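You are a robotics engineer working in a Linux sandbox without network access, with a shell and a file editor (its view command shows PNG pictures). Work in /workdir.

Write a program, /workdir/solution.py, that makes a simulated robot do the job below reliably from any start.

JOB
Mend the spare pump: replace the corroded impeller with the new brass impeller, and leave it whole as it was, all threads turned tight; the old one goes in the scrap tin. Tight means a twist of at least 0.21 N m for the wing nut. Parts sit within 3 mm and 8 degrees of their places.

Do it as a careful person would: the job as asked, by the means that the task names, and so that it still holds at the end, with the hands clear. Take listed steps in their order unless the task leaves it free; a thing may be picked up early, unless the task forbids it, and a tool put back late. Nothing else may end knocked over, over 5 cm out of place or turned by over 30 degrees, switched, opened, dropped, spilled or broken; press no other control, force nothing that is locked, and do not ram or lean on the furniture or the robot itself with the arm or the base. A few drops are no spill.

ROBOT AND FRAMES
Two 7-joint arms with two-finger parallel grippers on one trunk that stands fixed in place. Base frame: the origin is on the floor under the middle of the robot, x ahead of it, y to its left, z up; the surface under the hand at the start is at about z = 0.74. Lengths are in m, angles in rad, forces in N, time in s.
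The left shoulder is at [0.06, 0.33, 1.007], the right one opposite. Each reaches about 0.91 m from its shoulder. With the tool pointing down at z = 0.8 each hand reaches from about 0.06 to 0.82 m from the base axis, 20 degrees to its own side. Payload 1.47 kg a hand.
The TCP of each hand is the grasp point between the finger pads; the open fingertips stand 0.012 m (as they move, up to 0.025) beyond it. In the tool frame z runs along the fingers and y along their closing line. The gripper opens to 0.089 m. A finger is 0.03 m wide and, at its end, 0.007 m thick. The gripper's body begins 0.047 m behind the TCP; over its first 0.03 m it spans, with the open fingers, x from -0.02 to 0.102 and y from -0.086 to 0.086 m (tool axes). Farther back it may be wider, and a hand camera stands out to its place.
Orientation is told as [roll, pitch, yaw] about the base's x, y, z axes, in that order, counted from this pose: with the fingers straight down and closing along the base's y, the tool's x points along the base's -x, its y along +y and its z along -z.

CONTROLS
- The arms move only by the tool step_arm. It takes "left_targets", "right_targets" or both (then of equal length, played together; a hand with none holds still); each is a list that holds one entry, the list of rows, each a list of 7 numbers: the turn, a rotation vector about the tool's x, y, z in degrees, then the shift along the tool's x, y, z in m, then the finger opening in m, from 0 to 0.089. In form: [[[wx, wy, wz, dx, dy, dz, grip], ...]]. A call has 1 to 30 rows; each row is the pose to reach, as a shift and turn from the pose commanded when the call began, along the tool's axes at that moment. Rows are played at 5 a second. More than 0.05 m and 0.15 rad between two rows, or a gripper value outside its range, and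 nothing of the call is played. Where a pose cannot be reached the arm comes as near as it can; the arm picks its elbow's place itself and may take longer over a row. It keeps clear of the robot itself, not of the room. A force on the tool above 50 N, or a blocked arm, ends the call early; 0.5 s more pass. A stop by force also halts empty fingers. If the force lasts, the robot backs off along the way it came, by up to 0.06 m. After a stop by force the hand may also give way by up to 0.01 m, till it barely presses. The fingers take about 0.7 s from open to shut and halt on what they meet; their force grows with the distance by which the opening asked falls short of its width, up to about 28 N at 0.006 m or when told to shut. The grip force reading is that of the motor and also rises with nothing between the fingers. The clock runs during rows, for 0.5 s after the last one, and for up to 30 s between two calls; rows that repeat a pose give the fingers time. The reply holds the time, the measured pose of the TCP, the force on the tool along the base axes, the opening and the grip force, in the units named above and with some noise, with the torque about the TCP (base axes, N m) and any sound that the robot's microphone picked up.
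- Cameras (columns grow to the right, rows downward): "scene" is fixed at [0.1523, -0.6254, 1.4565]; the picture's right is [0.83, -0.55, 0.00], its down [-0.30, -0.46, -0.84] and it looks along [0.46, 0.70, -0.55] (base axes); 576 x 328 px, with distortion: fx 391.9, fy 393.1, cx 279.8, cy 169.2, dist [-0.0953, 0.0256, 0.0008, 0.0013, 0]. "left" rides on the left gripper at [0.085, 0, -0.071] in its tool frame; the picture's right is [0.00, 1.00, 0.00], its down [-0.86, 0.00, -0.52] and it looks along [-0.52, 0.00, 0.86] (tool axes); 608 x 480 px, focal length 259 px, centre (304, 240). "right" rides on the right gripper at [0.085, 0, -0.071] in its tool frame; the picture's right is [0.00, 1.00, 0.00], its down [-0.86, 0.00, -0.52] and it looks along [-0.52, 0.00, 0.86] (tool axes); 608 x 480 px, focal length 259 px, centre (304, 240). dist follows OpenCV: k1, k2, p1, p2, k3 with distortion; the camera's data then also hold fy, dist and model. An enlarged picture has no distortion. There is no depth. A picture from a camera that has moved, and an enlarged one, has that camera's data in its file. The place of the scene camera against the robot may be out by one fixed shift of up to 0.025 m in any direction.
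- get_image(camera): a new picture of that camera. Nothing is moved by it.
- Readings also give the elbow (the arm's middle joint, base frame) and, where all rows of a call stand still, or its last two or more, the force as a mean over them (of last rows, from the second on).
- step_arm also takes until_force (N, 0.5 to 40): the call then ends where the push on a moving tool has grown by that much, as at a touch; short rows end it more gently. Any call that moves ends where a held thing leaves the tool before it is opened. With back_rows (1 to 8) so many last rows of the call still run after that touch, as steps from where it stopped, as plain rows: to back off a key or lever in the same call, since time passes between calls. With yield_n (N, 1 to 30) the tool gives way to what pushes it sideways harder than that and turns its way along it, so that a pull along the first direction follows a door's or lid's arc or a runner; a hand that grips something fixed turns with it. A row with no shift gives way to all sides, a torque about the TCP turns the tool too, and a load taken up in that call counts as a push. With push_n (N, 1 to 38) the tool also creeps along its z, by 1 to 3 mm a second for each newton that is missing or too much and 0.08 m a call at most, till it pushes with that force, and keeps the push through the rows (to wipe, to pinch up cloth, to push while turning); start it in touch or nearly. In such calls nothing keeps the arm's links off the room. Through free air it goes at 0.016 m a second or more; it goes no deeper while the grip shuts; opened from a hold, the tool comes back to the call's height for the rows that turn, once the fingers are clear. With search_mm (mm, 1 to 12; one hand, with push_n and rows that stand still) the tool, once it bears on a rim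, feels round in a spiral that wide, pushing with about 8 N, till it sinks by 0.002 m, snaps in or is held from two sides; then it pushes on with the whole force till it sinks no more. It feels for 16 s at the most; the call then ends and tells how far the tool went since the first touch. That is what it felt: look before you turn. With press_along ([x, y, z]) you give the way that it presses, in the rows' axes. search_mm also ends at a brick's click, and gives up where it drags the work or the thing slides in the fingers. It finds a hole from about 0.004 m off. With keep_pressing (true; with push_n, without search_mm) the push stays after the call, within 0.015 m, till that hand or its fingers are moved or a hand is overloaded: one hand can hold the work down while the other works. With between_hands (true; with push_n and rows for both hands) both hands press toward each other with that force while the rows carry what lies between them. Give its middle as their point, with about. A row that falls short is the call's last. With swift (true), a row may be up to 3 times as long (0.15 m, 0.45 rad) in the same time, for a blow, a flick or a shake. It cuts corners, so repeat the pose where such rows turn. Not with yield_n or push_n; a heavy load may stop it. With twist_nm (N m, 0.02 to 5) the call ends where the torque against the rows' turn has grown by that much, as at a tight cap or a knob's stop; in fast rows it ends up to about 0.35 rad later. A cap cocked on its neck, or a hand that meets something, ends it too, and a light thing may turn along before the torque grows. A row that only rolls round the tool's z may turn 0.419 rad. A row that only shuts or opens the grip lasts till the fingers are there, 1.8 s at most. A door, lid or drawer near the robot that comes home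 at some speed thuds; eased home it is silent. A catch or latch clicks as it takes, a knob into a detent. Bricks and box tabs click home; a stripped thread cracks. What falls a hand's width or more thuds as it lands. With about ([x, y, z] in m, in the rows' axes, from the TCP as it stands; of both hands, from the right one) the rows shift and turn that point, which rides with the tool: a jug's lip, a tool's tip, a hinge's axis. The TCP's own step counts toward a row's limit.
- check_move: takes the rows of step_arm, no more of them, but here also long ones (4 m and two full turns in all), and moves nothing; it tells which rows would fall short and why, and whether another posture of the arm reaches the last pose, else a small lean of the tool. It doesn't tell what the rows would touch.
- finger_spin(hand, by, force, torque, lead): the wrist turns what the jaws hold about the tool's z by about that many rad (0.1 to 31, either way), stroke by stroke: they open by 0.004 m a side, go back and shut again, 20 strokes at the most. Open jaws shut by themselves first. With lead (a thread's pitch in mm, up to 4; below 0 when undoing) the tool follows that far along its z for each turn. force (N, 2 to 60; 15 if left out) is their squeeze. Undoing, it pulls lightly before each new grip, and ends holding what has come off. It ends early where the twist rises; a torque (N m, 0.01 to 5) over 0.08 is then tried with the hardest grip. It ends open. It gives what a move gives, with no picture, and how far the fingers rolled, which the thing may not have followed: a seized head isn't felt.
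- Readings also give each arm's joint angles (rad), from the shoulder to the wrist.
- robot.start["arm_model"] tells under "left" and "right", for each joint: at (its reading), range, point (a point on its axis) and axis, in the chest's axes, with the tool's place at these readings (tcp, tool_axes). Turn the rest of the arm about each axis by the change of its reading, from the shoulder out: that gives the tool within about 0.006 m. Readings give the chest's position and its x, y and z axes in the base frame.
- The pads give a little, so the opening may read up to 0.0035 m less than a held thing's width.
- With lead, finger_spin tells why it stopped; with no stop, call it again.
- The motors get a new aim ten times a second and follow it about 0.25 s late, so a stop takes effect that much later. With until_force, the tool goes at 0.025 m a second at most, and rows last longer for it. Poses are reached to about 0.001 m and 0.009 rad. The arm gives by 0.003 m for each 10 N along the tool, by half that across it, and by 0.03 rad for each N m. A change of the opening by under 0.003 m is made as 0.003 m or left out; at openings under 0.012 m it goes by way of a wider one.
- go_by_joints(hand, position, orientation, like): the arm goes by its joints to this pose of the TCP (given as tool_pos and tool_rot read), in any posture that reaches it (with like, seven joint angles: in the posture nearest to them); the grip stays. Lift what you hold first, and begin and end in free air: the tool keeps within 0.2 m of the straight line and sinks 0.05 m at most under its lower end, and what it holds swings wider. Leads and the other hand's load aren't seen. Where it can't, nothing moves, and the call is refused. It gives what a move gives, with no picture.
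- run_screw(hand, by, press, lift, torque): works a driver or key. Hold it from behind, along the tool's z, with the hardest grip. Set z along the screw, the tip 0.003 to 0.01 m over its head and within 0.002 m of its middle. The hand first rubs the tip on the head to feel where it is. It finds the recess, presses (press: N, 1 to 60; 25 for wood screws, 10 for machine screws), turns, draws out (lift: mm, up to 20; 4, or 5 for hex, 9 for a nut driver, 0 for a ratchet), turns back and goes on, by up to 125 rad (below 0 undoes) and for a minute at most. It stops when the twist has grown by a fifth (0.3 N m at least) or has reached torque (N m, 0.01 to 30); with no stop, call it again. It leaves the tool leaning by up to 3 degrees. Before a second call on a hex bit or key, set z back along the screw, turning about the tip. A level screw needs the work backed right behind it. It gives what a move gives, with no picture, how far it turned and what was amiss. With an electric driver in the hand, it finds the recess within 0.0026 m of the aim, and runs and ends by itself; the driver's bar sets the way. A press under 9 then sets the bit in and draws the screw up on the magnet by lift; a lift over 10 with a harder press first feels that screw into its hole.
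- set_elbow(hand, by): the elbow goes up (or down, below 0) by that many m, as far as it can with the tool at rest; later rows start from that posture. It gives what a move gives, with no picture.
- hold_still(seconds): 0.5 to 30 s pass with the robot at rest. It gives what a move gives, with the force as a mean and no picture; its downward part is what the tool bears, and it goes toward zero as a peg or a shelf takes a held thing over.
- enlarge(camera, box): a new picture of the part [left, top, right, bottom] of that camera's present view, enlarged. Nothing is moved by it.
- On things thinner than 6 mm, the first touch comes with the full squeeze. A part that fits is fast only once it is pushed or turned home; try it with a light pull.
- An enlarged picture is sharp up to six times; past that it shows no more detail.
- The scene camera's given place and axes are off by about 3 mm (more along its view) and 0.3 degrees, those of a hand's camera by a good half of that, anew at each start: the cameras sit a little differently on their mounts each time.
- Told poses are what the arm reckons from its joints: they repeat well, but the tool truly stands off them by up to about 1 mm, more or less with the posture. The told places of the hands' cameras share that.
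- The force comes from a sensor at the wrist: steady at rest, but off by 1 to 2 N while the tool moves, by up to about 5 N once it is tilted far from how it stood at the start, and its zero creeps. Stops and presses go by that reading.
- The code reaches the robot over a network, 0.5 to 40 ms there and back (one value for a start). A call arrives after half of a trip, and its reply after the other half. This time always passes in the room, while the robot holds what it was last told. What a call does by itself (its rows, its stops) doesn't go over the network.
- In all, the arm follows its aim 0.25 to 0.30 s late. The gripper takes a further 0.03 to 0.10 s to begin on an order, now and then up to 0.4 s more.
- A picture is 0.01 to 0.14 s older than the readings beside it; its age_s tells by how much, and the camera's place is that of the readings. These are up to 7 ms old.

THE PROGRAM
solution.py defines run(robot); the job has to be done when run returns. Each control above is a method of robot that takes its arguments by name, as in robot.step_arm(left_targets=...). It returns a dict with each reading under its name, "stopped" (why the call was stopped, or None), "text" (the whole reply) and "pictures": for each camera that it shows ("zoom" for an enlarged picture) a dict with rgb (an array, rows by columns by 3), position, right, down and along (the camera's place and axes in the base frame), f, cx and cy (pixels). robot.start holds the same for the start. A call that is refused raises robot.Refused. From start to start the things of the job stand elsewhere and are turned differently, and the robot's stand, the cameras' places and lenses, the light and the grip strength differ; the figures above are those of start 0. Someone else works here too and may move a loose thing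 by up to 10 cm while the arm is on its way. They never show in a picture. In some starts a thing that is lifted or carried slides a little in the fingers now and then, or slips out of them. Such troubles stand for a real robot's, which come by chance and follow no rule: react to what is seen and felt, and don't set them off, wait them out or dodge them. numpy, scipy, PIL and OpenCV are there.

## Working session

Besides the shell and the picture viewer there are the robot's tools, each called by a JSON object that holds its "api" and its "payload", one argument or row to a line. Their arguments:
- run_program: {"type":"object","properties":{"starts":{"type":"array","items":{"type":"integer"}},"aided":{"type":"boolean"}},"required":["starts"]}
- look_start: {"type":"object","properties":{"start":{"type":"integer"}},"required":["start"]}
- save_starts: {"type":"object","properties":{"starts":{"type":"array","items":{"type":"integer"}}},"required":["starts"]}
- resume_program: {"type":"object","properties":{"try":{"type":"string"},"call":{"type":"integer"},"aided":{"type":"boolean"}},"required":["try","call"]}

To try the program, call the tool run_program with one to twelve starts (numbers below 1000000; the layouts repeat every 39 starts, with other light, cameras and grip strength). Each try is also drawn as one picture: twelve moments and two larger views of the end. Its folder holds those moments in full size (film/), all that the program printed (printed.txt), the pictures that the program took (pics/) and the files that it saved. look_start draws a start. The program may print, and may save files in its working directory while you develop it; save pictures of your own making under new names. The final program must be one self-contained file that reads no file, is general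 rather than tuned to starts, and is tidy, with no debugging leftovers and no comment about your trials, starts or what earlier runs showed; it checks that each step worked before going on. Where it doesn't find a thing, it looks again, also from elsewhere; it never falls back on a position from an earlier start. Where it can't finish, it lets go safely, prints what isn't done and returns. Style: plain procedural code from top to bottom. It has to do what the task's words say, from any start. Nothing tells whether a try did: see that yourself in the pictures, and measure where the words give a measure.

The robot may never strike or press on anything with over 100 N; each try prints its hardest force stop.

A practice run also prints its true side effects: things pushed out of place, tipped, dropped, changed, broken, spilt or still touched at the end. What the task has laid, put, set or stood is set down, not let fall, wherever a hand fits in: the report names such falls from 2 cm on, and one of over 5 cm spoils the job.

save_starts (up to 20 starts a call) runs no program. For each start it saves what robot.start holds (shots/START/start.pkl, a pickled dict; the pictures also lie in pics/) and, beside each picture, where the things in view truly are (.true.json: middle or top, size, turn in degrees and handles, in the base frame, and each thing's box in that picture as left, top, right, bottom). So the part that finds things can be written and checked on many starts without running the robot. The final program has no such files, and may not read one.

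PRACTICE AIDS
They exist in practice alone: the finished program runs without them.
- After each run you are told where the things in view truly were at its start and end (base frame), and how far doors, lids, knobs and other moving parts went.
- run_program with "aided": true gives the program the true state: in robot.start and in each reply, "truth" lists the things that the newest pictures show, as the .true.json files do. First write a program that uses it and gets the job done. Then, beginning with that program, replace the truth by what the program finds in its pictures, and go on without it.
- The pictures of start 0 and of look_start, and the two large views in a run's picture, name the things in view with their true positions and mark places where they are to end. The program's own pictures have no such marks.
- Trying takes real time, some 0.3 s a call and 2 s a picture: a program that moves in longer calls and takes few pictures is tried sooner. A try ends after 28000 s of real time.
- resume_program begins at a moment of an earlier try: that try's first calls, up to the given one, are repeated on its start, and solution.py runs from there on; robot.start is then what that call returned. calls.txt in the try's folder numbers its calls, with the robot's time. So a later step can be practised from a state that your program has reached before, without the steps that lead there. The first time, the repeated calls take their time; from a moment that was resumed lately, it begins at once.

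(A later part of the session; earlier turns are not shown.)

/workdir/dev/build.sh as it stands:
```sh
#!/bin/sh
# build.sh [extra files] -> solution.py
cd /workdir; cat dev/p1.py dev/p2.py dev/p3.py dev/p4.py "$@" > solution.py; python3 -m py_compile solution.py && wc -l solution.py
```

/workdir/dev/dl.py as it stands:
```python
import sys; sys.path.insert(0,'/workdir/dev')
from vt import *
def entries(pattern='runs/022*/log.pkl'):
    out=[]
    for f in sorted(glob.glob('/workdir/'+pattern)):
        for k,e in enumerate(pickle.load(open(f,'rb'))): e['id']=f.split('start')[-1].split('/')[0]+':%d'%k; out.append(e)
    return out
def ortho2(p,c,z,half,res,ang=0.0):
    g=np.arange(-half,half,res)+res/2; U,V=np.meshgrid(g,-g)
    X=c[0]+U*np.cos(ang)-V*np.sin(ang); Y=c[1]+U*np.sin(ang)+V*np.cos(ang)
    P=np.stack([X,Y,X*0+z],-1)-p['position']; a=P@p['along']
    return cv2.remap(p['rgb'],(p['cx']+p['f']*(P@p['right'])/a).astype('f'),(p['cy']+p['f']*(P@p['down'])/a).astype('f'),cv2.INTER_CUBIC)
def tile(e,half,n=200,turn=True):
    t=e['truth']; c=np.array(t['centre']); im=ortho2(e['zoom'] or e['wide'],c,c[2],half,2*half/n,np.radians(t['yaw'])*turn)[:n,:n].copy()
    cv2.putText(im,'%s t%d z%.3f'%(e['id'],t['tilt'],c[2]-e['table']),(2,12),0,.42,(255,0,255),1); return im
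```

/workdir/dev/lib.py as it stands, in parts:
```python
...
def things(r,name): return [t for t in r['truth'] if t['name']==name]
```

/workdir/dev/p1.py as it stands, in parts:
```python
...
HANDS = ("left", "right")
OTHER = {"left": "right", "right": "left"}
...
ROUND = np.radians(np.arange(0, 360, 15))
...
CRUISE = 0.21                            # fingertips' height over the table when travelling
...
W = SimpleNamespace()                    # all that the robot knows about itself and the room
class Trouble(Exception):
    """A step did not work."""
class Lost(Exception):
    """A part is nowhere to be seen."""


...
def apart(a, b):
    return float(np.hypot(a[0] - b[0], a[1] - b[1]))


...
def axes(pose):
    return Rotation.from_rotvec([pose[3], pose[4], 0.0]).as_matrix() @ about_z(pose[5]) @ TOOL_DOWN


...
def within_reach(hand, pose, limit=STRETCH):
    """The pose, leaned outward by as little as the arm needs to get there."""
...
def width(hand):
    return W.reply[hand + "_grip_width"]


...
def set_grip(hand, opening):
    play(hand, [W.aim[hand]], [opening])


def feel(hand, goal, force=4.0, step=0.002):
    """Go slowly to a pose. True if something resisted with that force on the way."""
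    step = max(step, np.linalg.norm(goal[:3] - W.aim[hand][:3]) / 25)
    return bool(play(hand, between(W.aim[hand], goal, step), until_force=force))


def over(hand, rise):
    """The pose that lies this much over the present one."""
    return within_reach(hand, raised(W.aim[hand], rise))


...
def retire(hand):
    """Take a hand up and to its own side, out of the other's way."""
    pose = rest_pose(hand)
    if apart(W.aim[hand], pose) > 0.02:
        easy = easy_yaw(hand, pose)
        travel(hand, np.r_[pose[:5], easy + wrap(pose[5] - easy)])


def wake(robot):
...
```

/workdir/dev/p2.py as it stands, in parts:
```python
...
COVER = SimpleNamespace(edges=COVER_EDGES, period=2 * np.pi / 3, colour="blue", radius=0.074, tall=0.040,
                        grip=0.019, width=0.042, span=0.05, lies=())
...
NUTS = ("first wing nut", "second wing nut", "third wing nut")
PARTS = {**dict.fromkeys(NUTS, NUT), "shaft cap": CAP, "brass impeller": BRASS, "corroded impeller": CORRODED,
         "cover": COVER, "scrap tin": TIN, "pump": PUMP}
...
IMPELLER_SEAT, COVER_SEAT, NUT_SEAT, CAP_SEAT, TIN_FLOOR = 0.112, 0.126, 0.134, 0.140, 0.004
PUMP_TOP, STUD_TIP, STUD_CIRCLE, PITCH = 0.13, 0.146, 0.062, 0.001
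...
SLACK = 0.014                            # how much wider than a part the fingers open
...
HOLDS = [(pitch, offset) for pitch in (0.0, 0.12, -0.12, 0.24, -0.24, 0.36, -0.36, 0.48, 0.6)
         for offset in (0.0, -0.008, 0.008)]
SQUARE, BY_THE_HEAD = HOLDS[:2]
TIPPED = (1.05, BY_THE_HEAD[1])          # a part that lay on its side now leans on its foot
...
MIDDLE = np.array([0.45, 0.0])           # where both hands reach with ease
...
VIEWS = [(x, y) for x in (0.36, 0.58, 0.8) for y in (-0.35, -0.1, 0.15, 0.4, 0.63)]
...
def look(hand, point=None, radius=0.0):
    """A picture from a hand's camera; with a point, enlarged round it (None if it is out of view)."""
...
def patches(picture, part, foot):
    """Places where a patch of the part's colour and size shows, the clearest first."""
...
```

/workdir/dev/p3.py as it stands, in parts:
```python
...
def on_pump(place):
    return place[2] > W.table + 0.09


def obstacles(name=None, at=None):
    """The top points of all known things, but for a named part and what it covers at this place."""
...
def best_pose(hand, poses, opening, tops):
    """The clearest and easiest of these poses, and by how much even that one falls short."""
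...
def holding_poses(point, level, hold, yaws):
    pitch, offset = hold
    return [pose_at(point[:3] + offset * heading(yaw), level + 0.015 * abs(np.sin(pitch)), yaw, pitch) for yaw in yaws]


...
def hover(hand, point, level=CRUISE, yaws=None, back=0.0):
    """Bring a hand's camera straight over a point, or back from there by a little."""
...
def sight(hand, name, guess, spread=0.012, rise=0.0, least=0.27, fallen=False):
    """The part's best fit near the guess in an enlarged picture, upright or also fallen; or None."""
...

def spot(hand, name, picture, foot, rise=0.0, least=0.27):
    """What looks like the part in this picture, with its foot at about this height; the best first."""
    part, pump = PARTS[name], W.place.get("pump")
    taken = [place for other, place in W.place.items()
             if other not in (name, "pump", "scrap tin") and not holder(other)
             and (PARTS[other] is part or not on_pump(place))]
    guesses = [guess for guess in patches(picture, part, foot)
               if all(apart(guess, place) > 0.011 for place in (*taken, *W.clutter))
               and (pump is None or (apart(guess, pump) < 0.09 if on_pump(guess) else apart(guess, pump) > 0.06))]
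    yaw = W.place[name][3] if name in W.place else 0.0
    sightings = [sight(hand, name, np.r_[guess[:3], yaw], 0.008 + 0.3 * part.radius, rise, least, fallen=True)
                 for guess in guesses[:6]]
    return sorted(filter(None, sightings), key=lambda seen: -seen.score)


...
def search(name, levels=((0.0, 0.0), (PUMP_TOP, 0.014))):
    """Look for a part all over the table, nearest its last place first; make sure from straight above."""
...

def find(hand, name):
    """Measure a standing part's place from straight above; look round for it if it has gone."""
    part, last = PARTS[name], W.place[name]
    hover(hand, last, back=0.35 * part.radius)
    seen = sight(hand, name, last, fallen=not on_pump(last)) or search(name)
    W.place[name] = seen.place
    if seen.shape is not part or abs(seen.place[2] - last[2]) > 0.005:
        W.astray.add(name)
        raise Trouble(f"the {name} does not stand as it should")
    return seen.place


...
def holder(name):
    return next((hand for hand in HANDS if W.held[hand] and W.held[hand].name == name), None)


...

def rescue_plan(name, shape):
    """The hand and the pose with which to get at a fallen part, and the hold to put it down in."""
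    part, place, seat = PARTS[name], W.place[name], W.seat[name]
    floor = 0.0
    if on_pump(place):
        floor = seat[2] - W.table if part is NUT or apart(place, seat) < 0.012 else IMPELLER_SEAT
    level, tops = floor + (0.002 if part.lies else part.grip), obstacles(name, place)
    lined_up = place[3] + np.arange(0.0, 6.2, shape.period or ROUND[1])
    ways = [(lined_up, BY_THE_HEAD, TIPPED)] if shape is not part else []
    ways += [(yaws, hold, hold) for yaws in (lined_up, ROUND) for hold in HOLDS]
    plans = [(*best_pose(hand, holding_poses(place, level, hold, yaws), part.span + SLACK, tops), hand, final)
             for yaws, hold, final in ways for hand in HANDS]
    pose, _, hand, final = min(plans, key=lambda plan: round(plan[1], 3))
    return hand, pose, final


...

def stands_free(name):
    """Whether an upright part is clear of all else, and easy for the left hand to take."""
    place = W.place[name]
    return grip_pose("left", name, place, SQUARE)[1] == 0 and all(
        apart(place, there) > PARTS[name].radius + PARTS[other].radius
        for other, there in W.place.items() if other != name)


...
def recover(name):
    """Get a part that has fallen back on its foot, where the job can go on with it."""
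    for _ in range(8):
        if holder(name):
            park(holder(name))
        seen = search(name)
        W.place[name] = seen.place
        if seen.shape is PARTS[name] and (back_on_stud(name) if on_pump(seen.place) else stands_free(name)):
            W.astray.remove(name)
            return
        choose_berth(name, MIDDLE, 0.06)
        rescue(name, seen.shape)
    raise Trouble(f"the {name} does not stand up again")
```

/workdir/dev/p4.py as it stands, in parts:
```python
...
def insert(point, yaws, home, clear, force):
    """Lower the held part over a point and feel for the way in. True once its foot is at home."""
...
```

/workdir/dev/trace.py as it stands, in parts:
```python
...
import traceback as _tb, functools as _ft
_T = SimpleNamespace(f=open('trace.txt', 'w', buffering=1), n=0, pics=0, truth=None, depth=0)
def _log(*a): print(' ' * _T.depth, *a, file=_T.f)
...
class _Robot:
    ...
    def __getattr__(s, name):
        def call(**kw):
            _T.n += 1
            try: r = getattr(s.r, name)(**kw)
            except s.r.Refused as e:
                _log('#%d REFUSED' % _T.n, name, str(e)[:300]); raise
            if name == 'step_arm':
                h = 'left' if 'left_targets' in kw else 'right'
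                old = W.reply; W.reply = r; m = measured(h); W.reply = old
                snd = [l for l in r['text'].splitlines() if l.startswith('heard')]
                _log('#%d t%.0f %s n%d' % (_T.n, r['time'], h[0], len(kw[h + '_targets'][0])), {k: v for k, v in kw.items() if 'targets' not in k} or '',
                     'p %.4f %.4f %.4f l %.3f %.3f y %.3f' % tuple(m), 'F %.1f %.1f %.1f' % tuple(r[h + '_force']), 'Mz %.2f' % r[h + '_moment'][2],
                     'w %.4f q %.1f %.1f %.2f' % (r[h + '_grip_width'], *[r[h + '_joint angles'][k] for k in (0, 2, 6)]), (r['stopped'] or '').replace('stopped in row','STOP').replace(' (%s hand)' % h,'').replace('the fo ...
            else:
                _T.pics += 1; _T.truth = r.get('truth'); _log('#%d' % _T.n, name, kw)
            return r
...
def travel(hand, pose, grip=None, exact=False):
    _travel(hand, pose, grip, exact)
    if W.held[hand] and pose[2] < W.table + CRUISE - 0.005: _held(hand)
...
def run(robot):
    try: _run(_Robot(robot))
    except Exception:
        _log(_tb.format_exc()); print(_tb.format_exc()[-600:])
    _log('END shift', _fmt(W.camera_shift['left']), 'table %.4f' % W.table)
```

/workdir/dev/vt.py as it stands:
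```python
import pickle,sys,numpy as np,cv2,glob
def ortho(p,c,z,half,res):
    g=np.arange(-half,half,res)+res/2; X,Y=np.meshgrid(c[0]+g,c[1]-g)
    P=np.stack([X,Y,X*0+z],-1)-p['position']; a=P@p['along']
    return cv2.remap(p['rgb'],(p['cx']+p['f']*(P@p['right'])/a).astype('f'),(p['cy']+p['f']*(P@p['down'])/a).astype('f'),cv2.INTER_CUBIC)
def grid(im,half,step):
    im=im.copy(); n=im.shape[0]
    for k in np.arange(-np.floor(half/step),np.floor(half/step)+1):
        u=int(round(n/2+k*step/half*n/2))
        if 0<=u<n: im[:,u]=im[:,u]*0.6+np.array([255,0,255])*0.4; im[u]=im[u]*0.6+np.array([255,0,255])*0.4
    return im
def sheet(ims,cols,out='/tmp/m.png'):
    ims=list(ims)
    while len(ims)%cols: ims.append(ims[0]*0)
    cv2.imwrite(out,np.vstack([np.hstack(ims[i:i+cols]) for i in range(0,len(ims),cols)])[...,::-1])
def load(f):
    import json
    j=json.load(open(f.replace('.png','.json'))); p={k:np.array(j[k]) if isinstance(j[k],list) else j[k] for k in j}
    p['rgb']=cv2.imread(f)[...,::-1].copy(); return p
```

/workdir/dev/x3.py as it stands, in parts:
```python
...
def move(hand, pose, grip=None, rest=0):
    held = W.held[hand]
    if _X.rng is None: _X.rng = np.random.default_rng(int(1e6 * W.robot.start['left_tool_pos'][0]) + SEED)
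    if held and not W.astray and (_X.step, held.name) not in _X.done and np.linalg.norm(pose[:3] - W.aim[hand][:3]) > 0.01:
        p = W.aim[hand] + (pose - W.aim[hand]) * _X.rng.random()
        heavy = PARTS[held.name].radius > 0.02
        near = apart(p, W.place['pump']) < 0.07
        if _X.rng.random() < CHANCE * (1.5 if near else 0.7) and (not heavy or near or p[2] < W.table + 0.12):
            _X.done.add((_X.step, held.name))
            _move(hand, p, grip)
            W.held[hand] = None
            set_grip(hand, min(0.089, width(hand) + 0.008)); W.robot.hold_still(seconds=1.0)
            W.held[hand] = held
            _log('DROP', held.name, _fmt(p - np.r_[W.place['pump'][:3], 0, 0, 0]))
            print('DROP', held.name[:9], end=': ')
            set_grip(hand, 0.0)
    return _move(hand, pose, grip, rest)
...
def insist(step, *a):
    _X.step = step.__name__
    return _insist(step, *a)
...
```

```bash
cd /workdir; python3 - <<'EOF'
import sys,os; sys.path.insert(0,'/workdir/dev')
from dl import *
ims=[]
for s,ns in ((0,(76,)),(1,(76,))):
    fs=sorted(glob.glob('runs/023_start%d/pics/*zoom*.png'%s)); print(len(fs),fs[:3])
import re
for s in (0,1):
    L=open('runs/023_start%d/trace.txt'%s).read().split('\n')
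    ks=[i for i,l in enumerate(L) if '< search' in l][:40:14]
    for k in ks:
        n=[int(re.search(r'#(\d+) enlarge',l).group(1)) for l in L[:k] if ' enlarge' in l][-1]
        f=glob.glob('runs/023_start%d/pics/%03d_*.png'%(s,n)); print(s,n,f,L[k][:80])
        if f: ims.append(cv2.resize(cv2.imread(f[0]),(400,316))[...,::-1])
sheet(ims,3)
EOF
```

```text
282 ['runs/023_start0/pics/006_zoom.png', 'runs/023_start0/pics/007_zoom.png', 'runs/023_start0/pics/008_zoom.png']
830 ['runs/023_start1/pics/006_zoom.png', 'runs/023_start1/pics/007_zoom.png', 'runs/023_start1/pics/008_zoom.png']
0 100 ['runs/023_start0/pics/100_zoom.png']   < search NUT_ON_SIDE[0.6785 0.1523 0.8680 6.0701]0.28
0 453 ['runs/023_start0/pics/453_zoom.png']   < search NUT_ON_WINGS[0.6845 0.1493 0.8738 5.7576]0.26
1 74 []   < search NUT[0.6875 0.1626 0.8953 4.2965]0.48
1 443 ['runs/023_start1/pics/443_zoom.png']   < search NUT_ON_SIDE[0.6802 0.1508 0.9069 6.6324]0.32
1 808 ['runs/023_start1/pics/808_left.png']   < search NUT_ON_SIDE[0.6803 0.1502 0.9046 6.6403]0.31
```

View /tmp/m.png

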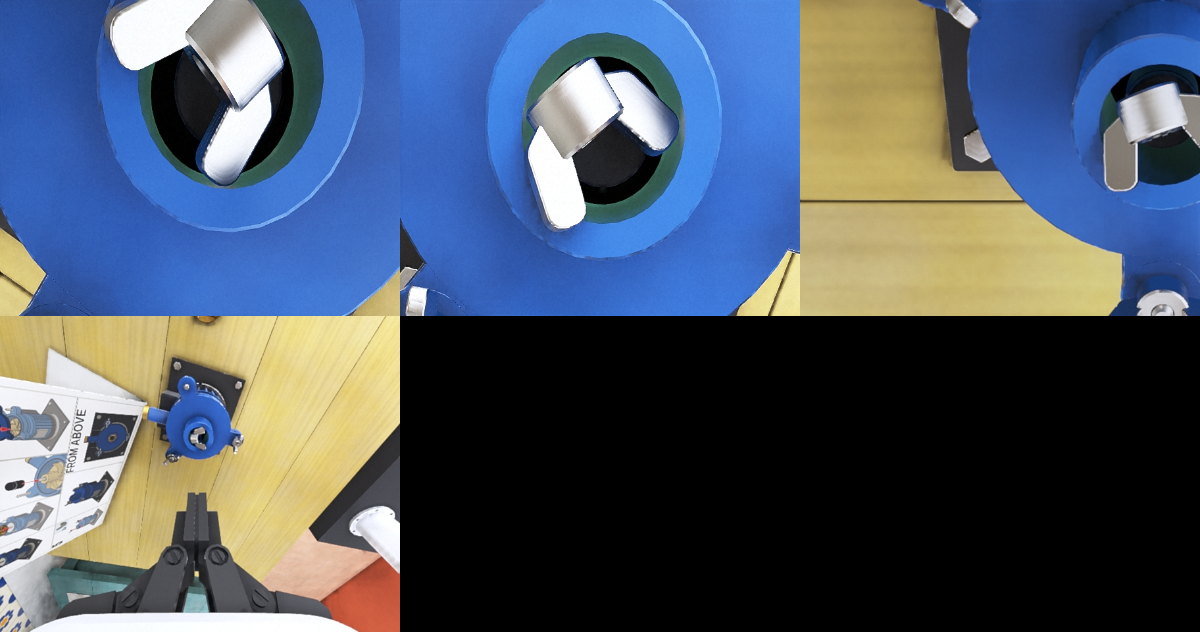

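```bash
cd /workdir; cat > dev/ed.py <<'EOF'
def sub(path, old, new, count=1):
    s=open(path).read(); assert s.count(old)==count, (path, old[:60], s.count(old))
    open(path,'w').write(s.replace(old,new))
def cut(path, a, b, new):
    s=open(path).read(); i=s.index(a); j=s.index(b,i) if b else len(s)
    open(path,'w').write(s[:i]+new+s[j:])
p1,p2,p3,p4=['/workdir/dev/p%d.py'%k for k in (1,2,3,4)]
EOF
python3 - <<'EOF'
import sys; sys.path.insert(0,'dev')
from ed import *
sub(p1,'"""A part is nowhere to be seen."""','"""A part can\'t be found or got back."""')
sub(p3,'''    W.held[hand] = None
    set_grip(hand, part.width + SLACK)
    move(hand, over(hand, part.tall''','''    W.held[hand] = None
    set_grip(hand, max(part.width, width(hand)) + SLACK)
    move(hand, over(hand, part.tall''')
cut(p3,'def spot','def find','''def could_be_at(name, place):
    """Whether a part could be at this place, for all that is known of the other things."""
    if "pump" not in W.place:
        return True
    if any(apart(place, there) < 0.011 and (PARTS[other] is PARTS[name] or not on_pump(there))
           for other, there in W.place.items() if other not in (name, "pump", "scrap tin") and not holder(other)):
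        return False
    if on_pump(place):
        return apart(place, W.place["pump"]) < 0.09
    tops = obstacles(name, place)
    beneath = (np.linalg.norm(tops[:, :2] - place[:2], axis=1) < 0.008) & (tops[:, 2] > W.table + 0.03)
    return apart(place, W.place["pump"]) > 0.06 and not beneath.any()


def spot(hand, name, picture, foot, rise=0.0, least=0.27):
    """What looks like the part in this picture, with its foot at about this height; the best first."""
    part = PARTS[name]
    yaw = W.place[name][3] if name in W.place else 0.0
    guesses = [np.r_[guess[:3], yaw] for guess in patches(picture, part, foot) if could_be_at(name, guess)]
    sightings = [sight(hand, name, guess, 0.008 + 0.3 * part.radius, rise, least, fallen=True) for guess in guesses[:6]]
    return sorted((seen for seen in sightings if seen and could_be_at(name, seen.place)), key=lambda seen: -seen.score)


def nearer_hand(point):
    return "left" if point[1] > -0.06 else "right"


def search(name, levels=((0.0, 0.0), (PUMP_TOP, 0.014))):
    """Look for a part all over the table, nearest its last place first; make sure from straight above."""
    last = W.place.get(name, MIDDLE)
    for view in 2 * [last, *sorted(VIEWS, key=lambda view: apart(view, last))]:
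        hand = nearer_hand(view)
        hover(hand, view, 0.3, back=0.08)
        picture = look(hand)
        sightings = [(seen, rise) for foot, rise in levels for seen in spot(hand, name, picture, foot, rise, 0.2)]
        for seen, rise in sorted(sightings, key=lambda entry: -entry[0].score):
            hand = nearer_hand(seen.place)
            hover(hand, seen.place, back=0.35 * PARTS[name].radius)
            seen = sight(hand, name, seen.place, 0.012, rise, 0.25, fallen=True)
            if seen and could_be_at(name, seen.place):
                return seen
    raise Lost(f"the {name} is nowhere to be seen")


''')
cut(p3,'def rescue_plan','def stands_free','''def floor_under(name):
    """The height of what a fallen part lies on, as far as that can be told."""
    place, seat = W.place[name], W.seat[name]
    if not on_pump(place):
        return 0.0
    if name in NUTS:
        return COVER_SEAT + COVER.tall if apart(place, W.place["pump"]) < COVER.width / 2 else NUT_SEAT
    return seat[2] - W.table if apart(place, seat) < 0.012 else IMPELLER_SEAT


def rescue_plan(name, shape):
    """The hand and the pose with which to get at a fallen part, and the hold to put it down in."""
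    part, place, floor = PARTS[name], W.place[name], floor_under(name)
    level = floor + (0.002 if part.lies else part.grip)
    tops = obstacles(name, np.r_[place[:2], W.table + floor])
    lined_up = place[3] + np.arange(0.0, 6.2, shape.period or ROUND[1])
    ways = [(lined_up, BY_THE_HEAD, TIPPED)] if shape is not part else []
    ways += [(yaws, hold, hold) for hold in HOLDS for yaws in (lined_up, ROUND)]
    plans = [(*best_pose(hand, holding_poses(place, level, hold, yaws), part.span + SLACK, tops), hand, final)
             for yaws, hold, final in ways for hand in HANDS]
    pose, _, hand, final = min(plans, key=lambda plan: round(plan[1], 3))
    return hand, pose, final


def rescue(name, shape):
    """Pick up a fallen part by feel, coming in along the fingers with a wide opening."""
    hand, pose, final = rescue_plan(name, shape)
    opening, outward = PARTS[name].span + SLACK, np.r_[-axes(pose)[:, 2], 0.0, 0.0, 0.0]
    start = within_reach(hand, pose + outward * (W.table + CRUISE - pose[2]) / outward[2])
    retire(OTHER[hand])
    travel(hand, start, grip=opening, exact=True)
    if feel(hand, pose + 0.03 * outward) or feel(hand, pose):
        move(hand, W.aim[hand] + 0.003 * outward)
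    set_grip(hand, 0.0)
    if width(hand) > 0.002:
        W.held[hand] = SimpleNamespace(name=name, hold=final, turn=W.place[name][3] - pose[5])
        if not feel(hand, over(hand, 0.025), 15.0, 0.003):
            W.blocked.clear()
            return move(hand, start)
    W.held[hand] = None
    W.blocked.append(pose)
    set_grip(hand, opening)
    move(hand, start)


''')
sub(p3,'raise Trouble(f"the {name} does not stand up again")','raise Lost(f"the {name} does not stand up again")')
t='dev/trace.py'
sub(t,"            if name == 'step_arm':","            if r.get('time', 0) > LIMIT: raise RuntimeError('time limit')\n            if name == 'step_arm':")
sub(t,"_T = SimpleNamespace(","LIMIT = 1700\n_T = SimpleNamespace(")
sub(t,"print(_tb.format_exc()[-600:])","print(_tb.format_exc()[-150:])")
EOF
grep -n "def obstacles" -A12 dev/p3.py | head -3
cat > dev/x4.py <<'EOF'
SEED, CHANCE, LIMIT = 1, 0.35, 1300
def _run(robot):
    wake(robot); insist(survey)
    for name in NUTS: insist(take_off, name); print('|', end='')
    insist(take_off, 'cover'); print('|', end=''); insist(take_off, 'shaft cap'); print('|', end=''); insist(scrap, 'corroded impeller'); print('OK')
EOF
dev/build.sh dev/trace.py dev/x3.py dev/x4.py
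```

```text
9:def obstacles(name=None, at=None):
10-    """The top points of all known things, but for a named part and what it covers at this place."""
11-    tops = np.vstack([W.clutter, [[9.0, 9.0, 0.0]],
1305 solution.py
```

{"api": "run_program", "payload": {
  "starts": [0,1,3,4,5,8,9,12,13,16,20,23],
  "aided": true
}}

```text
start 0: the program ran to its end; ended at 516 s after 254 calls; force stops 0; side effects: none; picture: runs/024_start0/film.png
truly, at the start (base frame, m): brass impeller middle [0.506, -0.032, 0.754], turned 52.0 degrees; pump cover middle [0.668, 0.15, 0.886], turned -90.0 degrees; shaft cap middle [0.68, 0.15, 0.888], turned -90.0 degrees; wing nut middle [0.618, 0.15, 0.884], turned -90.0 degrees; wing nut middle [0.711, 0.096, 0.884], turned -90.0 degrees; wing nut middle [0.711, 0.204, 0.884], turned -90.0 degrees; scrap tin top [0.657, -0.209, 0.744], turned -59.0 degrees
truly, at the end (base frame, m): brass impeller middle [0.506, -0.032, 0.754], turned 52.0 degrees; shaft cap middle [0.42, 0.215, 0.748], turned -90.0 degrees; wing nut middle [0.475, 0.171, 0.75], turned 66.0 degrees; corroded impeller middle [0.658, -0.209, 0.758], turned -90.0 degrees; scrap tin top [0.657, -0.209, 0.744], turned -59.0 degrees; scrap tin middle [0.657, -0.209, 0.757], turned -59.0 degrees
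DROP first win: the first wing nut slipped out of the fingers; trying again
||||DROP shaft cap: the shaft cap slipped out of the fingers; trying again
|OK

start 1: the program ran to its end; ended at 563 s after 293 calls; force stops 0; side effects: none; picture: runs/024_start1/film.png
truly, at the start (base frame, m): brass impeller middle [0.715, -0.031, 0.754], turned -37.0 degrees; pump cover middle [0.668, 0.15, 0.886], turned -90.0 degrees; shaft cap middle [0.68, 0.15, 0.888], turned -90.0 degrees; wing nut middle [0.618, 0.15, 0.884], turned -90.0 degrees; wing nut middle [0.711, 0.096, 0.884], turned -90.0 degrees; wing nut middle [0.711, 0.204, 0.884], turned -90.0 degrees; scrap tin top [0.591, -0.211, 0.744], turned -65.0 degrees
truly, at the end (base frame, m): 
|DROP second wi: the second wing nut slipped out of the fingers; trying again
||||DROP corroded : the corroded impeller slipped out of the fingers; trying again
OK

start 3: the program ran to its end; ended at 650 s after 313 calls; force stops 0; side effects: pump nut0 is still touched; picture: runs/024_start3/film.png
truly, at the start (base frame, m): brass impeller middle [0.496, 0.139, 0.754], turned -99.0 degrees; pump cover middle [0.618, 0.15, 0.886], turned -90.0 degrees; shaft cap middle [0.63, 0.15, 0.888], turned -90.0 degrees; wing nut middle [0.568, 0.15, 0.884], turned -90.0 degrees; wing nut middle [0.661, 0.096, 0.884], turned -90.0 degrees; wing nut middle [0.661, 0.204, 0.884], turned -90.0 degrees; scrap tin top [0.595, -0.03, 0.744], turned -12.0 degrees
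truly, at the end (base frame, m): brass impeller middle [0.496, 0.139, 0.754], turned -99.0 degrees; pump cover middle [0.618, 0.15, 0.886], turned -90.0 degrees; shaft cap middle [0.63, 0.15, 0.888], turned -90.0 degrees; wing nut middle [0.42, 0.0, 0.955], turned 34.0 degrees; wing nut middle [0.661, 0.096, 0.884], turned -90.0 degrees; scrap tin top [0.595, -0.03, 0.744], turned -12.0 degrees; scrap tin middle [0.595, -0.03, 0.757], turned -12.0 degrees
DROP first win: the first wing nut slipped out of the fingers; trying again
the first wing nut slipped out of the fingers; trying again
"solution.py", line 869, in recover
    raise Lost(f"the {name} does not stand up again")
<run_path>.Lost: the first wing nut does not stand up again

start 4: the program ran to its end; ended at 714 s after 323 calls; force stops 0; side effects: none; picture: runs/024_start4/film.png
truly, at the start (base frame, m): brass impeller middle [0.638, -0.045, 0.754], turned 29.0 degrees; pump cover middle [0.668, 0.15, 0.886], turned -90.0 degrees; shaft cap middle [0.68, 0.15, 0.888], turned -90.0 degrees; wing nut middle [0.618, 0.15, 0.884], turned -90.0 degrees; wing nut middle [0.711, 0.096, 0.884], turned -90.0 degrees; wing nut middle [0.711, 0.204, 0.884], turned -90.0 degrees; scrap tin top [0.606, -0.191, 0.744], turned -107.0 degrees
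truly, at the end (base frame, m): brass impeller middle [0.638, -0.045, 0.754], turned 29.0 degrees; pump cover middle [0.71, 0.147, 0.909], turned -99.0 degrees; wing nut middle [0.454, 0.179, 0.75], turned 67.0 degrees; wing nut middle [0.494, 0.191, 0.75], turned 66.0 degrees; wing nut middle [0.386, 0.306, 0.75], turned 70.0 degrees; corroded impeller middle [0.68, 0.15, 0.866], turned -90.0 degrees; scrap tin top [0.606, -0.191, 0.744], turned -107.0 degrees; scrap tin middle [0.606, -0.191, 0.757], turned -107.0 degrees
DROP first win: the first wing nut slipped out of the fingers; trying again
|DROP second wi: the second wing nut slipped out of the fingers; trying again
||DROP cover: the cover slipped out of the fingers; trying again
^^^^^^
  File "solution.py", line 651, in search
    raise Lost(f"the {name} is nowhere to be seen")
<run_path>.Lost: the cover is nowhere to be seen

start 5: the program ran to its end; ended at 715 s after 367 calls; force stops 0; side effects: none; picture: runs/024_start5/film.png
truly, at the start (base frame, m): brass impeller middle [0.72, -0.092, 0.754], turned -161.0 degrees; pump cover middle [0.618, 0.1, 0.886], turned -90.0 degrees; shaft cap middle [0.63, 0.1, 0.888], turned -90.0 degrees; wing nut middle [0.568, 0.1, 0.884], turned -90.0 degrees; wing nut middle [0.661, 0.046, 0.884], turned -90.0 degrees; wing nut middle [0.661, 0.154, 0.884], turned -90.0 degrees; scrap tin top [0.57, -0.237, 0.744], turned -113.0 degrees
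truly, at the end (base frame, m): brass impeller middle [0.72, -0.092, 0.754], turned -161.0 degrees; pump cover middle [0.448, 0.241, 0.76], turned -90.0 degrees; shaft cap middle [0.526, 0.338, 0.748], turned -165.0 degrees; wing nut middle [0.45, 0.001, 0.75], turned 30.0 degrees; wing nut middle [0.572, 0.297, 0.75], turned 55.0 degrees; wing nut middle [0.425, 0.12, 0.75], turned -79.0 degrees; corroded impeller middle [0.573, -0.236, 0.758], turned -86.0 degrees; scrap tin top [0.57, -0.237, 0.744], turned -113.0 degrees; scrap tin middle [0.57, -0.237, 0.757], turned -113.0 degrees
DROP first win: the first wing nut slipped out of the fingers; trying again
||DROP third win: the third wing nut slipped out of the fingers; trying again
||DROP shaft cap: the shaft cap slipped out of the fingers; trying again
|DROP corroded : the corroded impeller slipped out of the fingers; trying again
OK

start 8: the program ran to its end; ended at 573 s after 289 calls; force stops 0; side effects: none; picture: runs/024_start8/film.png
truly, at the start (base frame, m): brass impeller middle [0.464, 0.236, 0.754], turned 56.0 degrees; pump cover middle [0.618, 0.2, 0.886], turned -90.0 degrees; shaft cap middle [0.63, 0.2, 0.888], turned -90.0 degrees; wing nut middle [0.568, 0.2, 0.884], turned -90.0 degrees; wing nut middle [0.661, 0.146, 0.884], turned -90.0 degrees; wing nut middle [0.661, 0.254, 0.884], turned -90.0 degrees; scrap tin top [0.617, -0.03, 0.744], turned -151.0 degrees
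truly, at the end (base frame, m): brass impeller middle [0.464, 0.236, 0.754], turned 56.0 degrees; pump cover middle [0.414, 0.003, 0.76], turned -90.0 degrees; shaft cap middle [0.461, 0.341, 0.748], turned -90.0 degrees; wing nut middle [0.386, 0.268, 0.75], turned 65.0 degrees; wing nut middle [0.342, 0.317, 0.75], turned 62.0 degrees; corroded impeller middle [0.618, -0.031, 0.758], turned -90.0 degrees; scrap tin top [0.617, -0.03, 0.744], turned -151.0 degrees; scrap tin middle [0.617, -0.03, 0.757], turned -151.0 degrees
DROP first win: the first wing nut slipped out of the fingers; trying again
|DROP second wi: the second wing nut slipped out of the fingers; trying again
|DROP third win: the third wing nut slipped out of the fingers; trying again
|DROP cover: the cover slipped out of the fingers; trying again
|DROP shaft cap: the shaft cap slipped out of the fingers; trying again
|OK

start 9: the program ran to its end; ended at 787 s after 422 calls; force stops 0; side effects: none; picture: runs/024_start9/film.png
truly, at the start (base frame, m): brass impeller middle [0.617, -0.002, 0.754], turned -3.0 degrees; pump cover middle [0.618, 0.15, 0.886], turned -90.0 degrees; shaft cap middle [0.63, 0.15, 0.888], turned -90.0 degrees; wing nut middle [0.568, 0.15, 0.884], turned -90.0 degrees; wing nut middle [0.661, 0.096, 0.884], turned -90.0 degrees; wing nut middle [0.661, 0.204, 0.884], turned -90.0 degrees; scrap tin top [0.57, -0.181, 0.744], turned -78.0 degrees; scrap tin middle [0.57, -0.181, 0.757], turned -78.0 degrees
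truly, at the end (base frame, m): brass impeller middle [0.617, -0.002, 0.754], turned -3.0 degrees; pump cover middle [0.438, 0.0, 0.76], turned -90.0 degrees; shaft cap middle [0.383, -0.157, 0.748], turned 62.0 degrees; wing nut middle [0.336, 0.274, 0.75], turned 60.0 degrees; wing nut middle [0.439, 0.168, 0.75], turned 59.0 degrees; wing nut middle [0.347, 0.346, 0.75], turned 67.0 degrees; corroded impeller middle [0.572, -0.185, 0.758], turned -93.0 degrees; scrap tin top [0.57, -0.181, 0.744], turned -78.0 degrees; scrap tin middle [0.57, -0.181, 0.757], turned -78.0 degrees
DROP first win: the first wing nut slipped out of the fingers; trying again
|DROP second wi: the second wing nut slipped out of the fingers; trying again
|DROP third win: the third wing nut slipped out of the fingers; trying again
|DROP cover: the cover slipped out of the fingers; trying again
|DROP shaft cap: the shaft cap slipped out of the fingers; trying again
|DROP corroded : the corroded impeller slipped out of the fingers; trying again
OK

start 12: the program ran to its end; ended at 573 s after 275 calls; force stops 0; side effects: none; picture: runs/024_start12/film.png
truly, at the start (base frame, m): brass impeller middle [0.598, 0.413, 0.754], turned -134.0 degrees; pump cover middle [0.618, 0.25, 0.886], turned -90.0 degrees; shaft cap middle [0.63, 0.25, 0.888], turned -90.0 degrees; wing nut middle [0.568, 0.25, 0.884], turned -90.0 degrees; wing nut middle [0.661, 0.196, 0.884], turned -90.0 degrees; wing nut middle [0.661, 0.304, 0.884], turned -90.0 degrees; scrap tin top [0.618, -0.059, 0.744], turned -102.0 degrees
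truly, at the end (base frame, m): brass impeller middle [0.643, 0.491, 0.754], turned -123.0 degrees; pump cover middle [0.447, 0.39, 0.76], turned -90.0 degrees; shaft cap middle [0.431, -0.103, 0.748], turned -86.0 degrees; wing nut middle [0.538, 0.489, 0.75], turned 71.0 degrees; wing nut middle [0.476, 0.514, 0.75], turned 68.0 degrees; wing nut middle [0.446, 0.005, 0.75], turned 94.0 degrees; corroded impeller middle [0.618, -0.06, 0.758], turned -90.0 degrees; scrap tin top [0.618, -0.06, 0.744], turned -102.0 degrees; scrap tin middle [0.618, -0.06, 0.757], turned -102.0 degrees
||DROP third win: the third wing nut slipped out of the fingers; trying again
||DROP shaft cap: the shaft cap slipped out of the fingers; trying again
|OK

start 13: the program ran to its end; ended at 643 s after 323 calls; force stops 0; side effects: none; picture: runs/024_start13/film.png
truly, at the start (base frame, m): brass impeller middle [0.478, 0.095, 0.754], turned -90.0 degrees; pump cover middle [0.618, 0.25, 0.886], turned -90.0 degrees; shaft cap middle [0.63, 0.25, 0.888], turned -90.0 degrees; wing nut middle [0.568, 0.25, 0.884], turned -90.0 degrees; wing nut middle [0.661, 0.196, 0.884], turned -90.0 degrees; wing nut middle [0.661, 0.304, 0.884], turned -90.0 degrees; scrap tin top [0.761, -0.072, 0.744], turned -111.0 degrees
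truly, at the end (base frame, m): brass impeller middle [0.478, 0.095, 0.754], turned -90.0 degrees; pump cover middle [0.447, 0.39, 0.76], turned -90.0 degrees; shaft cap middle [0.408, 0.285, 0.748], turned -90.0 degrees; wing nut middle [0.571, 0.446, 0.75], turned 70.0 degrees; wing nut middle [0.515, 0.503, 0.75], turned 68.0 degrees; wing nut middle [0.533, -0.012, 0.75], turned -96.0 degrees; corroded impeller middle [0.763, -0.073, 0.758], turned -75.0 degrees; scrap tin top [0.761, -0.072, 0.744], turned -111.0 degrees; scrap tin middle [0.761, -0.072, 0.757], turned -111.0 degrees
||the third wing nut slipped out of the fingers; trying again
|||DROP corroded : the corroded impeller slipped out of the fingers; trying again
OK

start 16: the program ran to its end; ended at 1078 s after 499 calls; force stops 0; side effects: pump keeper on the floor; picture: runs/024_start16/film.png
truly, at the start (base frame, m): brass impeller middle [0.498, 0.083, 0.754], turned -137.0 degrees; pump cover middle [0.668, 0.1, 0.886], turned -90.0 degrees; wing nut middle [0.618, 0.1, 0.884], turned -90.0 degrees; wing nut middle [0.711, 0.046, 0.884], turned -90.0 degrees; wing nut middle [0.711, 0.154, 0.884], turned -90.0 degrees; scrap tin top [0.689, -0.253, 0.744], turned -69.0 degrees
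truly, at the end (base frame, m): brass impeller middle [0.498, 0.083, 0.754], turned -137.0 degrees; pump cover middle [0.529, -0.089, 0.76], turned -89.0 degrees; wing nut middle [0.388, 0.257, 0.75], turned 65.0 degrees; wing nut middle [0.428, -0.02, 0.75], turned 84.0 degrees; wing nut middle [0.413, 0.317, 0.75], turned 75.0 degrees; corroded impeller middle [0.68, 0.1, 0.866], turned -90.0 degrees; scrap tin top [0.689, -0.253, 0.744], turned -69.0 degrees; spare pump leaflet middle [0.963, 0.384, 0.873], turned -76.0 degrees; scrap tin middle [0.689, -0.253, 0.757], turned -69.0 degrees
|DROP second wi: the second wing nut slipped out of the fingers; trying again
|DROP third win: the third wing nut slipped out of the fingers; trying again
|DROP cover: the cover slipped out of the fingers; trying again
|DROP shaft cap: the shaft cap slipped out of the fingers; trying again
File "solution.py", line 869, in recover
    raise Lost(f"the {name} does not stand up again")
<run_path>.Lost: the shaft cap does not stand up again

start 20: the program ran to its end; ended at 783 s after 396 calls; force stops 0; side effects: none; picture: runs/024_start20/film.png
truly, at the start (base frame, m): brass impeller middle [0.485, -0.121, 0.754], turned 133.0 degrees; pump cover middle [0.618, 0.05, 0.886], turned -90.0 degrees; shaft cap middle [0.63, 0.05, 0.888], turned -90.0 degrees; wing nut middle [0.568, 0.05, 0.884], turned -90.0 degrees; wing nut middle [0.661, -0.004, 0.884], turned -90.0 degrees; wing nut middle [0.661, 0.104, 0.884], turned -90.0 degrees; scrap tin top [0.803, -0.005, 0.744], turned 100.0 degrees
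truly, at the end (base frame, m): brass impeller middle [0.485, -0.121, 0.754], turned 133.0 degrees; pump cover middle [0.338, -0.07, 0.76], turned -93.0 degrees; shaft cap middle [0.459, 0.19, 0.748], turned -90.0 degrees; wing nut middle [0.578, 0.254, 0.75], turned 53.0 degrees; wing nut middle [0.547, 0.216, 0.75], turned 44.0 degrees; wing nut middle [0.35, 0.061, 0.75], turned -149.0 degrees; corroded impeller middle [0.796, -0.004, 0.758], turned -28.0 degrees; scrap tin top [0.803, -0.005, 0.744], turned 100.0 degrees; scrap tin middle [0.803, -0.005, 0.757], turned 100.0 degrees; spare pump leaflet middle [0.838, 0.346, 0.873], turned -86.0 degrees
|DROP second wi: the second wing nut slipped out of the fingers; trying again
|DROP third win: the third wing nut slipped out of the fingers; trying again
|DROP cover: the cover slipped out of the fingers; trying again
||DROP corroded : the corroded impeller slipped out of the fingers; trying again
the corroded impeller is no longer where it was seen; trying again
OK

start 23: the program ran to its end; ended at 554 s after 292 calls; force stops 0; side effects: none; picture: runs/024_start23/film.png
truly, at the start (base frame, m): brass impeller middle [0.752, 0.165, 0.754], turned -130.0 degrees; pump cover middle [0.618, 0.15, 0.886], turned -90.0 degrees; shaft cap middle [0.63, 0.15, 0.888], turned -90.0 degrees; wing nut middle [0.568, 0.15, 0.884], turned -90.0 degrees; wing nut middle [0.661, 0.096, 0.884], turned -90.0 degrees; wing nut middle [0.661, 0.204, 0.884], turned -90.0 degrees; scrap tin top [0.588, -0.063, 0.744], turned 128.0 degrees
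truly, at the end (base frame, m): pump cover middle [0.449, 0.287, 0.76], turned -89.0 degrees; shaft cap middle [0.363, 0.354, 0.748], turned -104.0 degrees; wing nut middle [0.571, 0.346, 0.75], turned 72.0 degrees; wing nut middle [0.476, 0.413, 0.75], turned 69.0 degrees; wing nut middle [0.404, 0.402, 0.75], turned 80.0 degrees; corroded impeller middle [0.588, -0.063, 0.758], turned -90.0 degrees; scrap tin top [0.588, -0.063, 0.744], turned 128.0 degrees; scrap tin middle [0.588, -0.063, 0.757], turned 128.0 degrees
DROP first win: the first wing nut slipped out of the fingers; trying again
||DROP third win: the third wing nut slipped out of the fingers; trying again
|||DROP corroded : the corroded impeller slipped out of the fingers; trying again
OK
```

```bash
cd /workdir; cat > dev/tr.sh <<'EOF'
#!/bin/sh
# tr.sh run from to : condensed trace
grep -v 'enlarge\|get_image' /workdir/runs/$1/trace.txt | awk '!/ fit / || /score 0.(2[4-9]|[3-9])/' | sed 's/^ *//' | cut -c1-${4:-170} | sed -n "/$2/,\$p" | head -${3:-60}
EOF
chmod +x dev/tr.sh; grep "DROP\|< search\|rescue_plan (\|back_on_stud [TF]\|stands_free [TF]\|HELD\|! rescue" runs/024_start3/trace.txt | sed 's/^ *//' | cut -c1-150; dev/tr.sh 024_start3 "< search" 34
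```

```text
DROP first wing nut [-0.0618 0.0082 0.2100 0.0000 0.0000 4.2013]
< search NUT_ON_SIDE[0.4373 0.3101 0.7404 5.8498]0.37
< rescue_plan (left,[0.4373 0.3101 0.7424 0.0000 -0.0000 4.1888],(0.0000,0.0000))
HELD first wing nut [0.4159 0.0063 0.7828 0.0017 -0.0010 4.1892] turn 1.661 TRUE [0.415, 0.007, 0.788] foot 0.777 yaw 59 tilt 89
< search NUT_ON_SIDE[0.4157 0.0079 0.7404 5.7248]0.33
< rescue_plan (right,[0.4089 0.0121 0.7424 0.0000 0.0000 5.7248],(1.0500,-0.0080))
< search NUT_ON_WINGS[0.2298 -0.1563 0.7404 6.5685]0.28
< rescue_plan (left,[0.2221 -0.1586 0.7424 -0.0000 0.0000 0.2853],(1.0500,-0.0080))
HELD first wing nut [0.4163 -0.0027 0.7969 -1.0432 -0.0892 1.6520] turn 6.283 TRUE [0.415, 0.006, 0.793] foot 0.780 yaw -1 tilt 55
< search NUT_ON_WINGS[0.4179 -0.0044 0.7404 7.9522]0.28
< rescue_plan (left,[0.4186 -0.0124 0.7424 -0.0000 -0.0000 1.6690],(1.0500,-0.0080))
HELD first wing nut [0.3994 -0.1116 0.7963 -1.0397 -0.1666 1.7308] turn 6.283 TRUE [0.397, -0.103, 0.791] foot 0.779 yaw 13 tilt 57
< search NUT_ON_WINGS[0.3996 -0.1138 0.7404 8.0236]0.28
< rescue_plan (left,[0.4010 -0.1217 0.7424 -0.0000 -0.0000 1.7404],(1.0500,-0.0080))
HELD first wing nut [0.4182 -0.0014 0.7964 -0.9914 -0.3427 1.9013] turn 6.283 TRUE [0.415, 0.007, 0.791] foot 0.779 yaw 18 tilt 60
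< search NUT_ON_SIDE[0.4198 -0.0017 0.7404 8.1319]0.27
< rescue_plan (left,[0.4220 -0.0094 0.7424 -0.0000 -0.0000 1.8487],(1.0500,-0.0080))
HELD first wing nut [0.4292 -0.1087 0.7960 -0.9464 -0.4594 2.0238] turn 6.283 TRUE [0.425, -0.101, 0.791] foot 0.780 yaw 30 tilt 58
< search NUT_ON_WINGS[0.4308 -0.1109 0.7404 8.3851]0.30
< rescue_plan (left,[0.4348 -0.1178 0.7424 -0.0000 -0.0000 2.1019],(1.0500,-0.0080))
HELD first wing nut [0.4206 -0.0004 0.7957 -0.8794 -0.5755 2.1492] turn 6.283 TRUE [0.415, 0.008, 0.79] foot 0.778 yaw 30 tilt 58
< search NUT_ON_WINGS[0.4208 -0.0012 0.7404 8.4366]0.33
< rescue_plan (left,[0.4252 -0.0079 0.7424 -0.0000 -0.0000 2.1534],(1.0500,-0.0080))
HELD first wing nut [0.4330 -0.1103 0.7960 -0.8072 -0.6778 2.2682] turn 6.283 TRUE [0.428, -0.103, 0.79] foot 0.779 yaw 40 tilt 59
< search NUT_ON_WINGS[0.4346 -0.1114 0.7404 8.4871]0.31
< rescue_plan (left,[0.4394 -0.1179 0.7424 -0.0000 -0.0000 2.2039],(1.0500,-0.0080))
HELD first wing nut [0.4207 -0.0004 0.7962 -0.8818 -0.5810 2.1482] turn 6.283 TRUE [0.415, 0.008, 0.791] foot 0.779 yaw 34 tilt 59
< search NUT_ON_WINGS[0.4213 -0.0005 0.7404 8.4756]0.33
< rescue_plan (left,[0.4259 -0.0070 0.7424 -0.0000 -0.0000 2.1924],(1.0500,-0.0080))
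< search NUT_ON_SIDE[0.4373 0.3101 0.7404 5.8498]0.37
> choose_berth first wing nut [0.4500 0.0000] 0.0600
#76 t157 l n6  p 0.4528 0.0038 1.0408 l 0.000 -0.000 y 4.201 F 0.6 0.1 0.2 Mz 0.01 w 0.0000 q 1.0 -0.3 1.73 
> rescue first wing nut .
> rescue_plan first wing nut .
< rescue_plan (left,[0.4373 0.3101 0.7424 0.0000 -0.0000 4.1888],(0.0000,0.0000))
#78 t159 l n7  p 0.4365 0.3101 0.9497 l -0.004 0.003 y 4.187 F 0.5 -0.1 0.1 Mz 0.00 w 0.0484 q 0.8 -0.7 1.33 
#79 t160 l n3  p 0.4367 0.3099 0.9500 l -0.001 0.003 y 4.188 F 0.7 0.1 0.1 Mz 0.01 w 0.0484 q 0.8 -0.7 1.33 
#80 t168 l n25 {'until_force': 4.0} p 0.4372 0.3108 0.7724 l -0.001 0.003 y 4.188 F 0.5 -0.1 0.1 Mz -0.01 w 0.0484 q 0.8 -0.8 1.06 
#81 t171 l n16 {'until_force': 4.0} p 0.4368 0.3102 0.7431 l -0.001 0.003 y 4.188 F 0.5 0.0 0.5 Mz 0.00 w 0.0484 q 0.9 -0.8 0.90 
#82 t173 l n1  p 0.4367 0.3103 0.7430 l -0.001 0.003 y 4.188 F 0.3 0.1 0.5 Mz 0.00 w 0.0196 q 0.9 -0.8 0.90 
#83 t175 l n9 {'until_force': 15.0} p 0.4371 0.3102 0.7678 l -0.001 0.003 y 4.188 F 0.3 0.2 -0.2 Mz 0.01 w 0.0196 q 0.9 -0.8 1.03 
#84 t177 l n6  p 0.4369 0.3105 0.9506 l -0.001 0.003 y 4.188 F 0.9 0.0 -0.1 Mz 0.00 w 0.0196 q 0.8 -0.7 1.34 
> park left
> set_down left [0.4160 0.0060 0.7404]
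#85 t179 l n9  p 0.4163 0.0059 0.9507 l -0.002 0.003 y 4.188 F 0.7 0.2 0.5 Mz 0.00 w 0.0196 q 1.1 -0.3 1.77 
#86 t181 l n6  p 0.4159 0.0063 0.7828 l 0.002 -0.001 y 4.189 F 0.5 0.1 -0.1 Mz 0.01 w 0.0196 q 1.1 -0.4 1.67 
HELD first wing nut [0.4159 0.0063 0.7828 0.0017 -0.0010 4.1892] turn 1.661 TRUE [0.415, 0.007, 0.788] foot 0.777 yaw 59 tilt 89
#88 t186 l n25 {'until_force': 4.0} p 0.4161 0.0059 0.7430 l 0.002 -0.001 y 4.189 F 0.2 0.0 0.4 Mz 0.01 w 0.0196 q 1.1 -0.3 1.63 STOP 22: touch
#89 t187 l n1  p 0.4161 0.0059 0.7429 l 0.002 -0.001 y 4.189 F 0.4 0.2 0.3 Mz 0.02 w 0.0336 q 1.1 -0.3 1.63 
#90 t188 l n1  p 0.4157 0.0060 0.7642 l 0.001 -0.003 y 4.189 F 0.5 -0.2 0.4 Mz -0.01 w 0.0336 q 1.1 -0.3 1.65 
> search first wing nut
#91 t190 l n7  p 0.4138 0.0020 1.0409 l -0.001 -0.002 y 4.189 F 0.4 0.0 0.3 Mz 0.00 w 0.0000 q 1.1 -0.3 1.79 
fit NUT_ON_SIDE [0.4157 0.0077 0.7404 5.7482] score 0.31 TRUE [0.416, 0.007, 0.747] foot 0.735 yaw 59 tilt 90
#95 t192 l n3  p 0.3763 -0.0609 0.9506 l 0.002 -0.001 y 4.189 F 1.1 -0.1 0.1 Mz 0.00 w 0.0000 q 1.1 -0.3 1.92 
fit NUT_ON_SIDE [0.4157 0.0079 0.7404 5.7248] score 0.33 TRUE [0.416, 0.007, 0.747] foot 0.735 yaw 59 tilt 90
< search NUT_ON_SIDE[0.4157 0.0079 0.7404 5.7248]0.33
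> choose_berth first wing nut [0.4500 0.0000] 0.0600
#97 t194 l n3  p 0.4524 0.0045 1.0401 l 0.000 -0.000 y 4.189 F 0.4 0.2 -0.2 Mz 0.01 w 0.0000 q 1.0 -0.3 1.71 
> rescue first wing nut .
> rescue_plan first wing nut .
< rescue_plan (right,[0.4089 0.0121 0.7424 0.0000 0.0000 5.7248],(1.0500,-0.0080))
#99 t196 l n9  p 0.3598 0.3794 1.0601 l -0.003 -0.004 y 3.136 F 0.2 0.4 0.1 Mz 0.00 w 0.0000 q 0.9 -0.7 0.39 
#100 t201 r n19  p 0.4096 0.0123 0.9492 l -0.006 -0.004 y 5.724 F 0.0 0.2 0.1 Mz 0.00 w 0.0484 q 0.6 0.2 -1.79 
```

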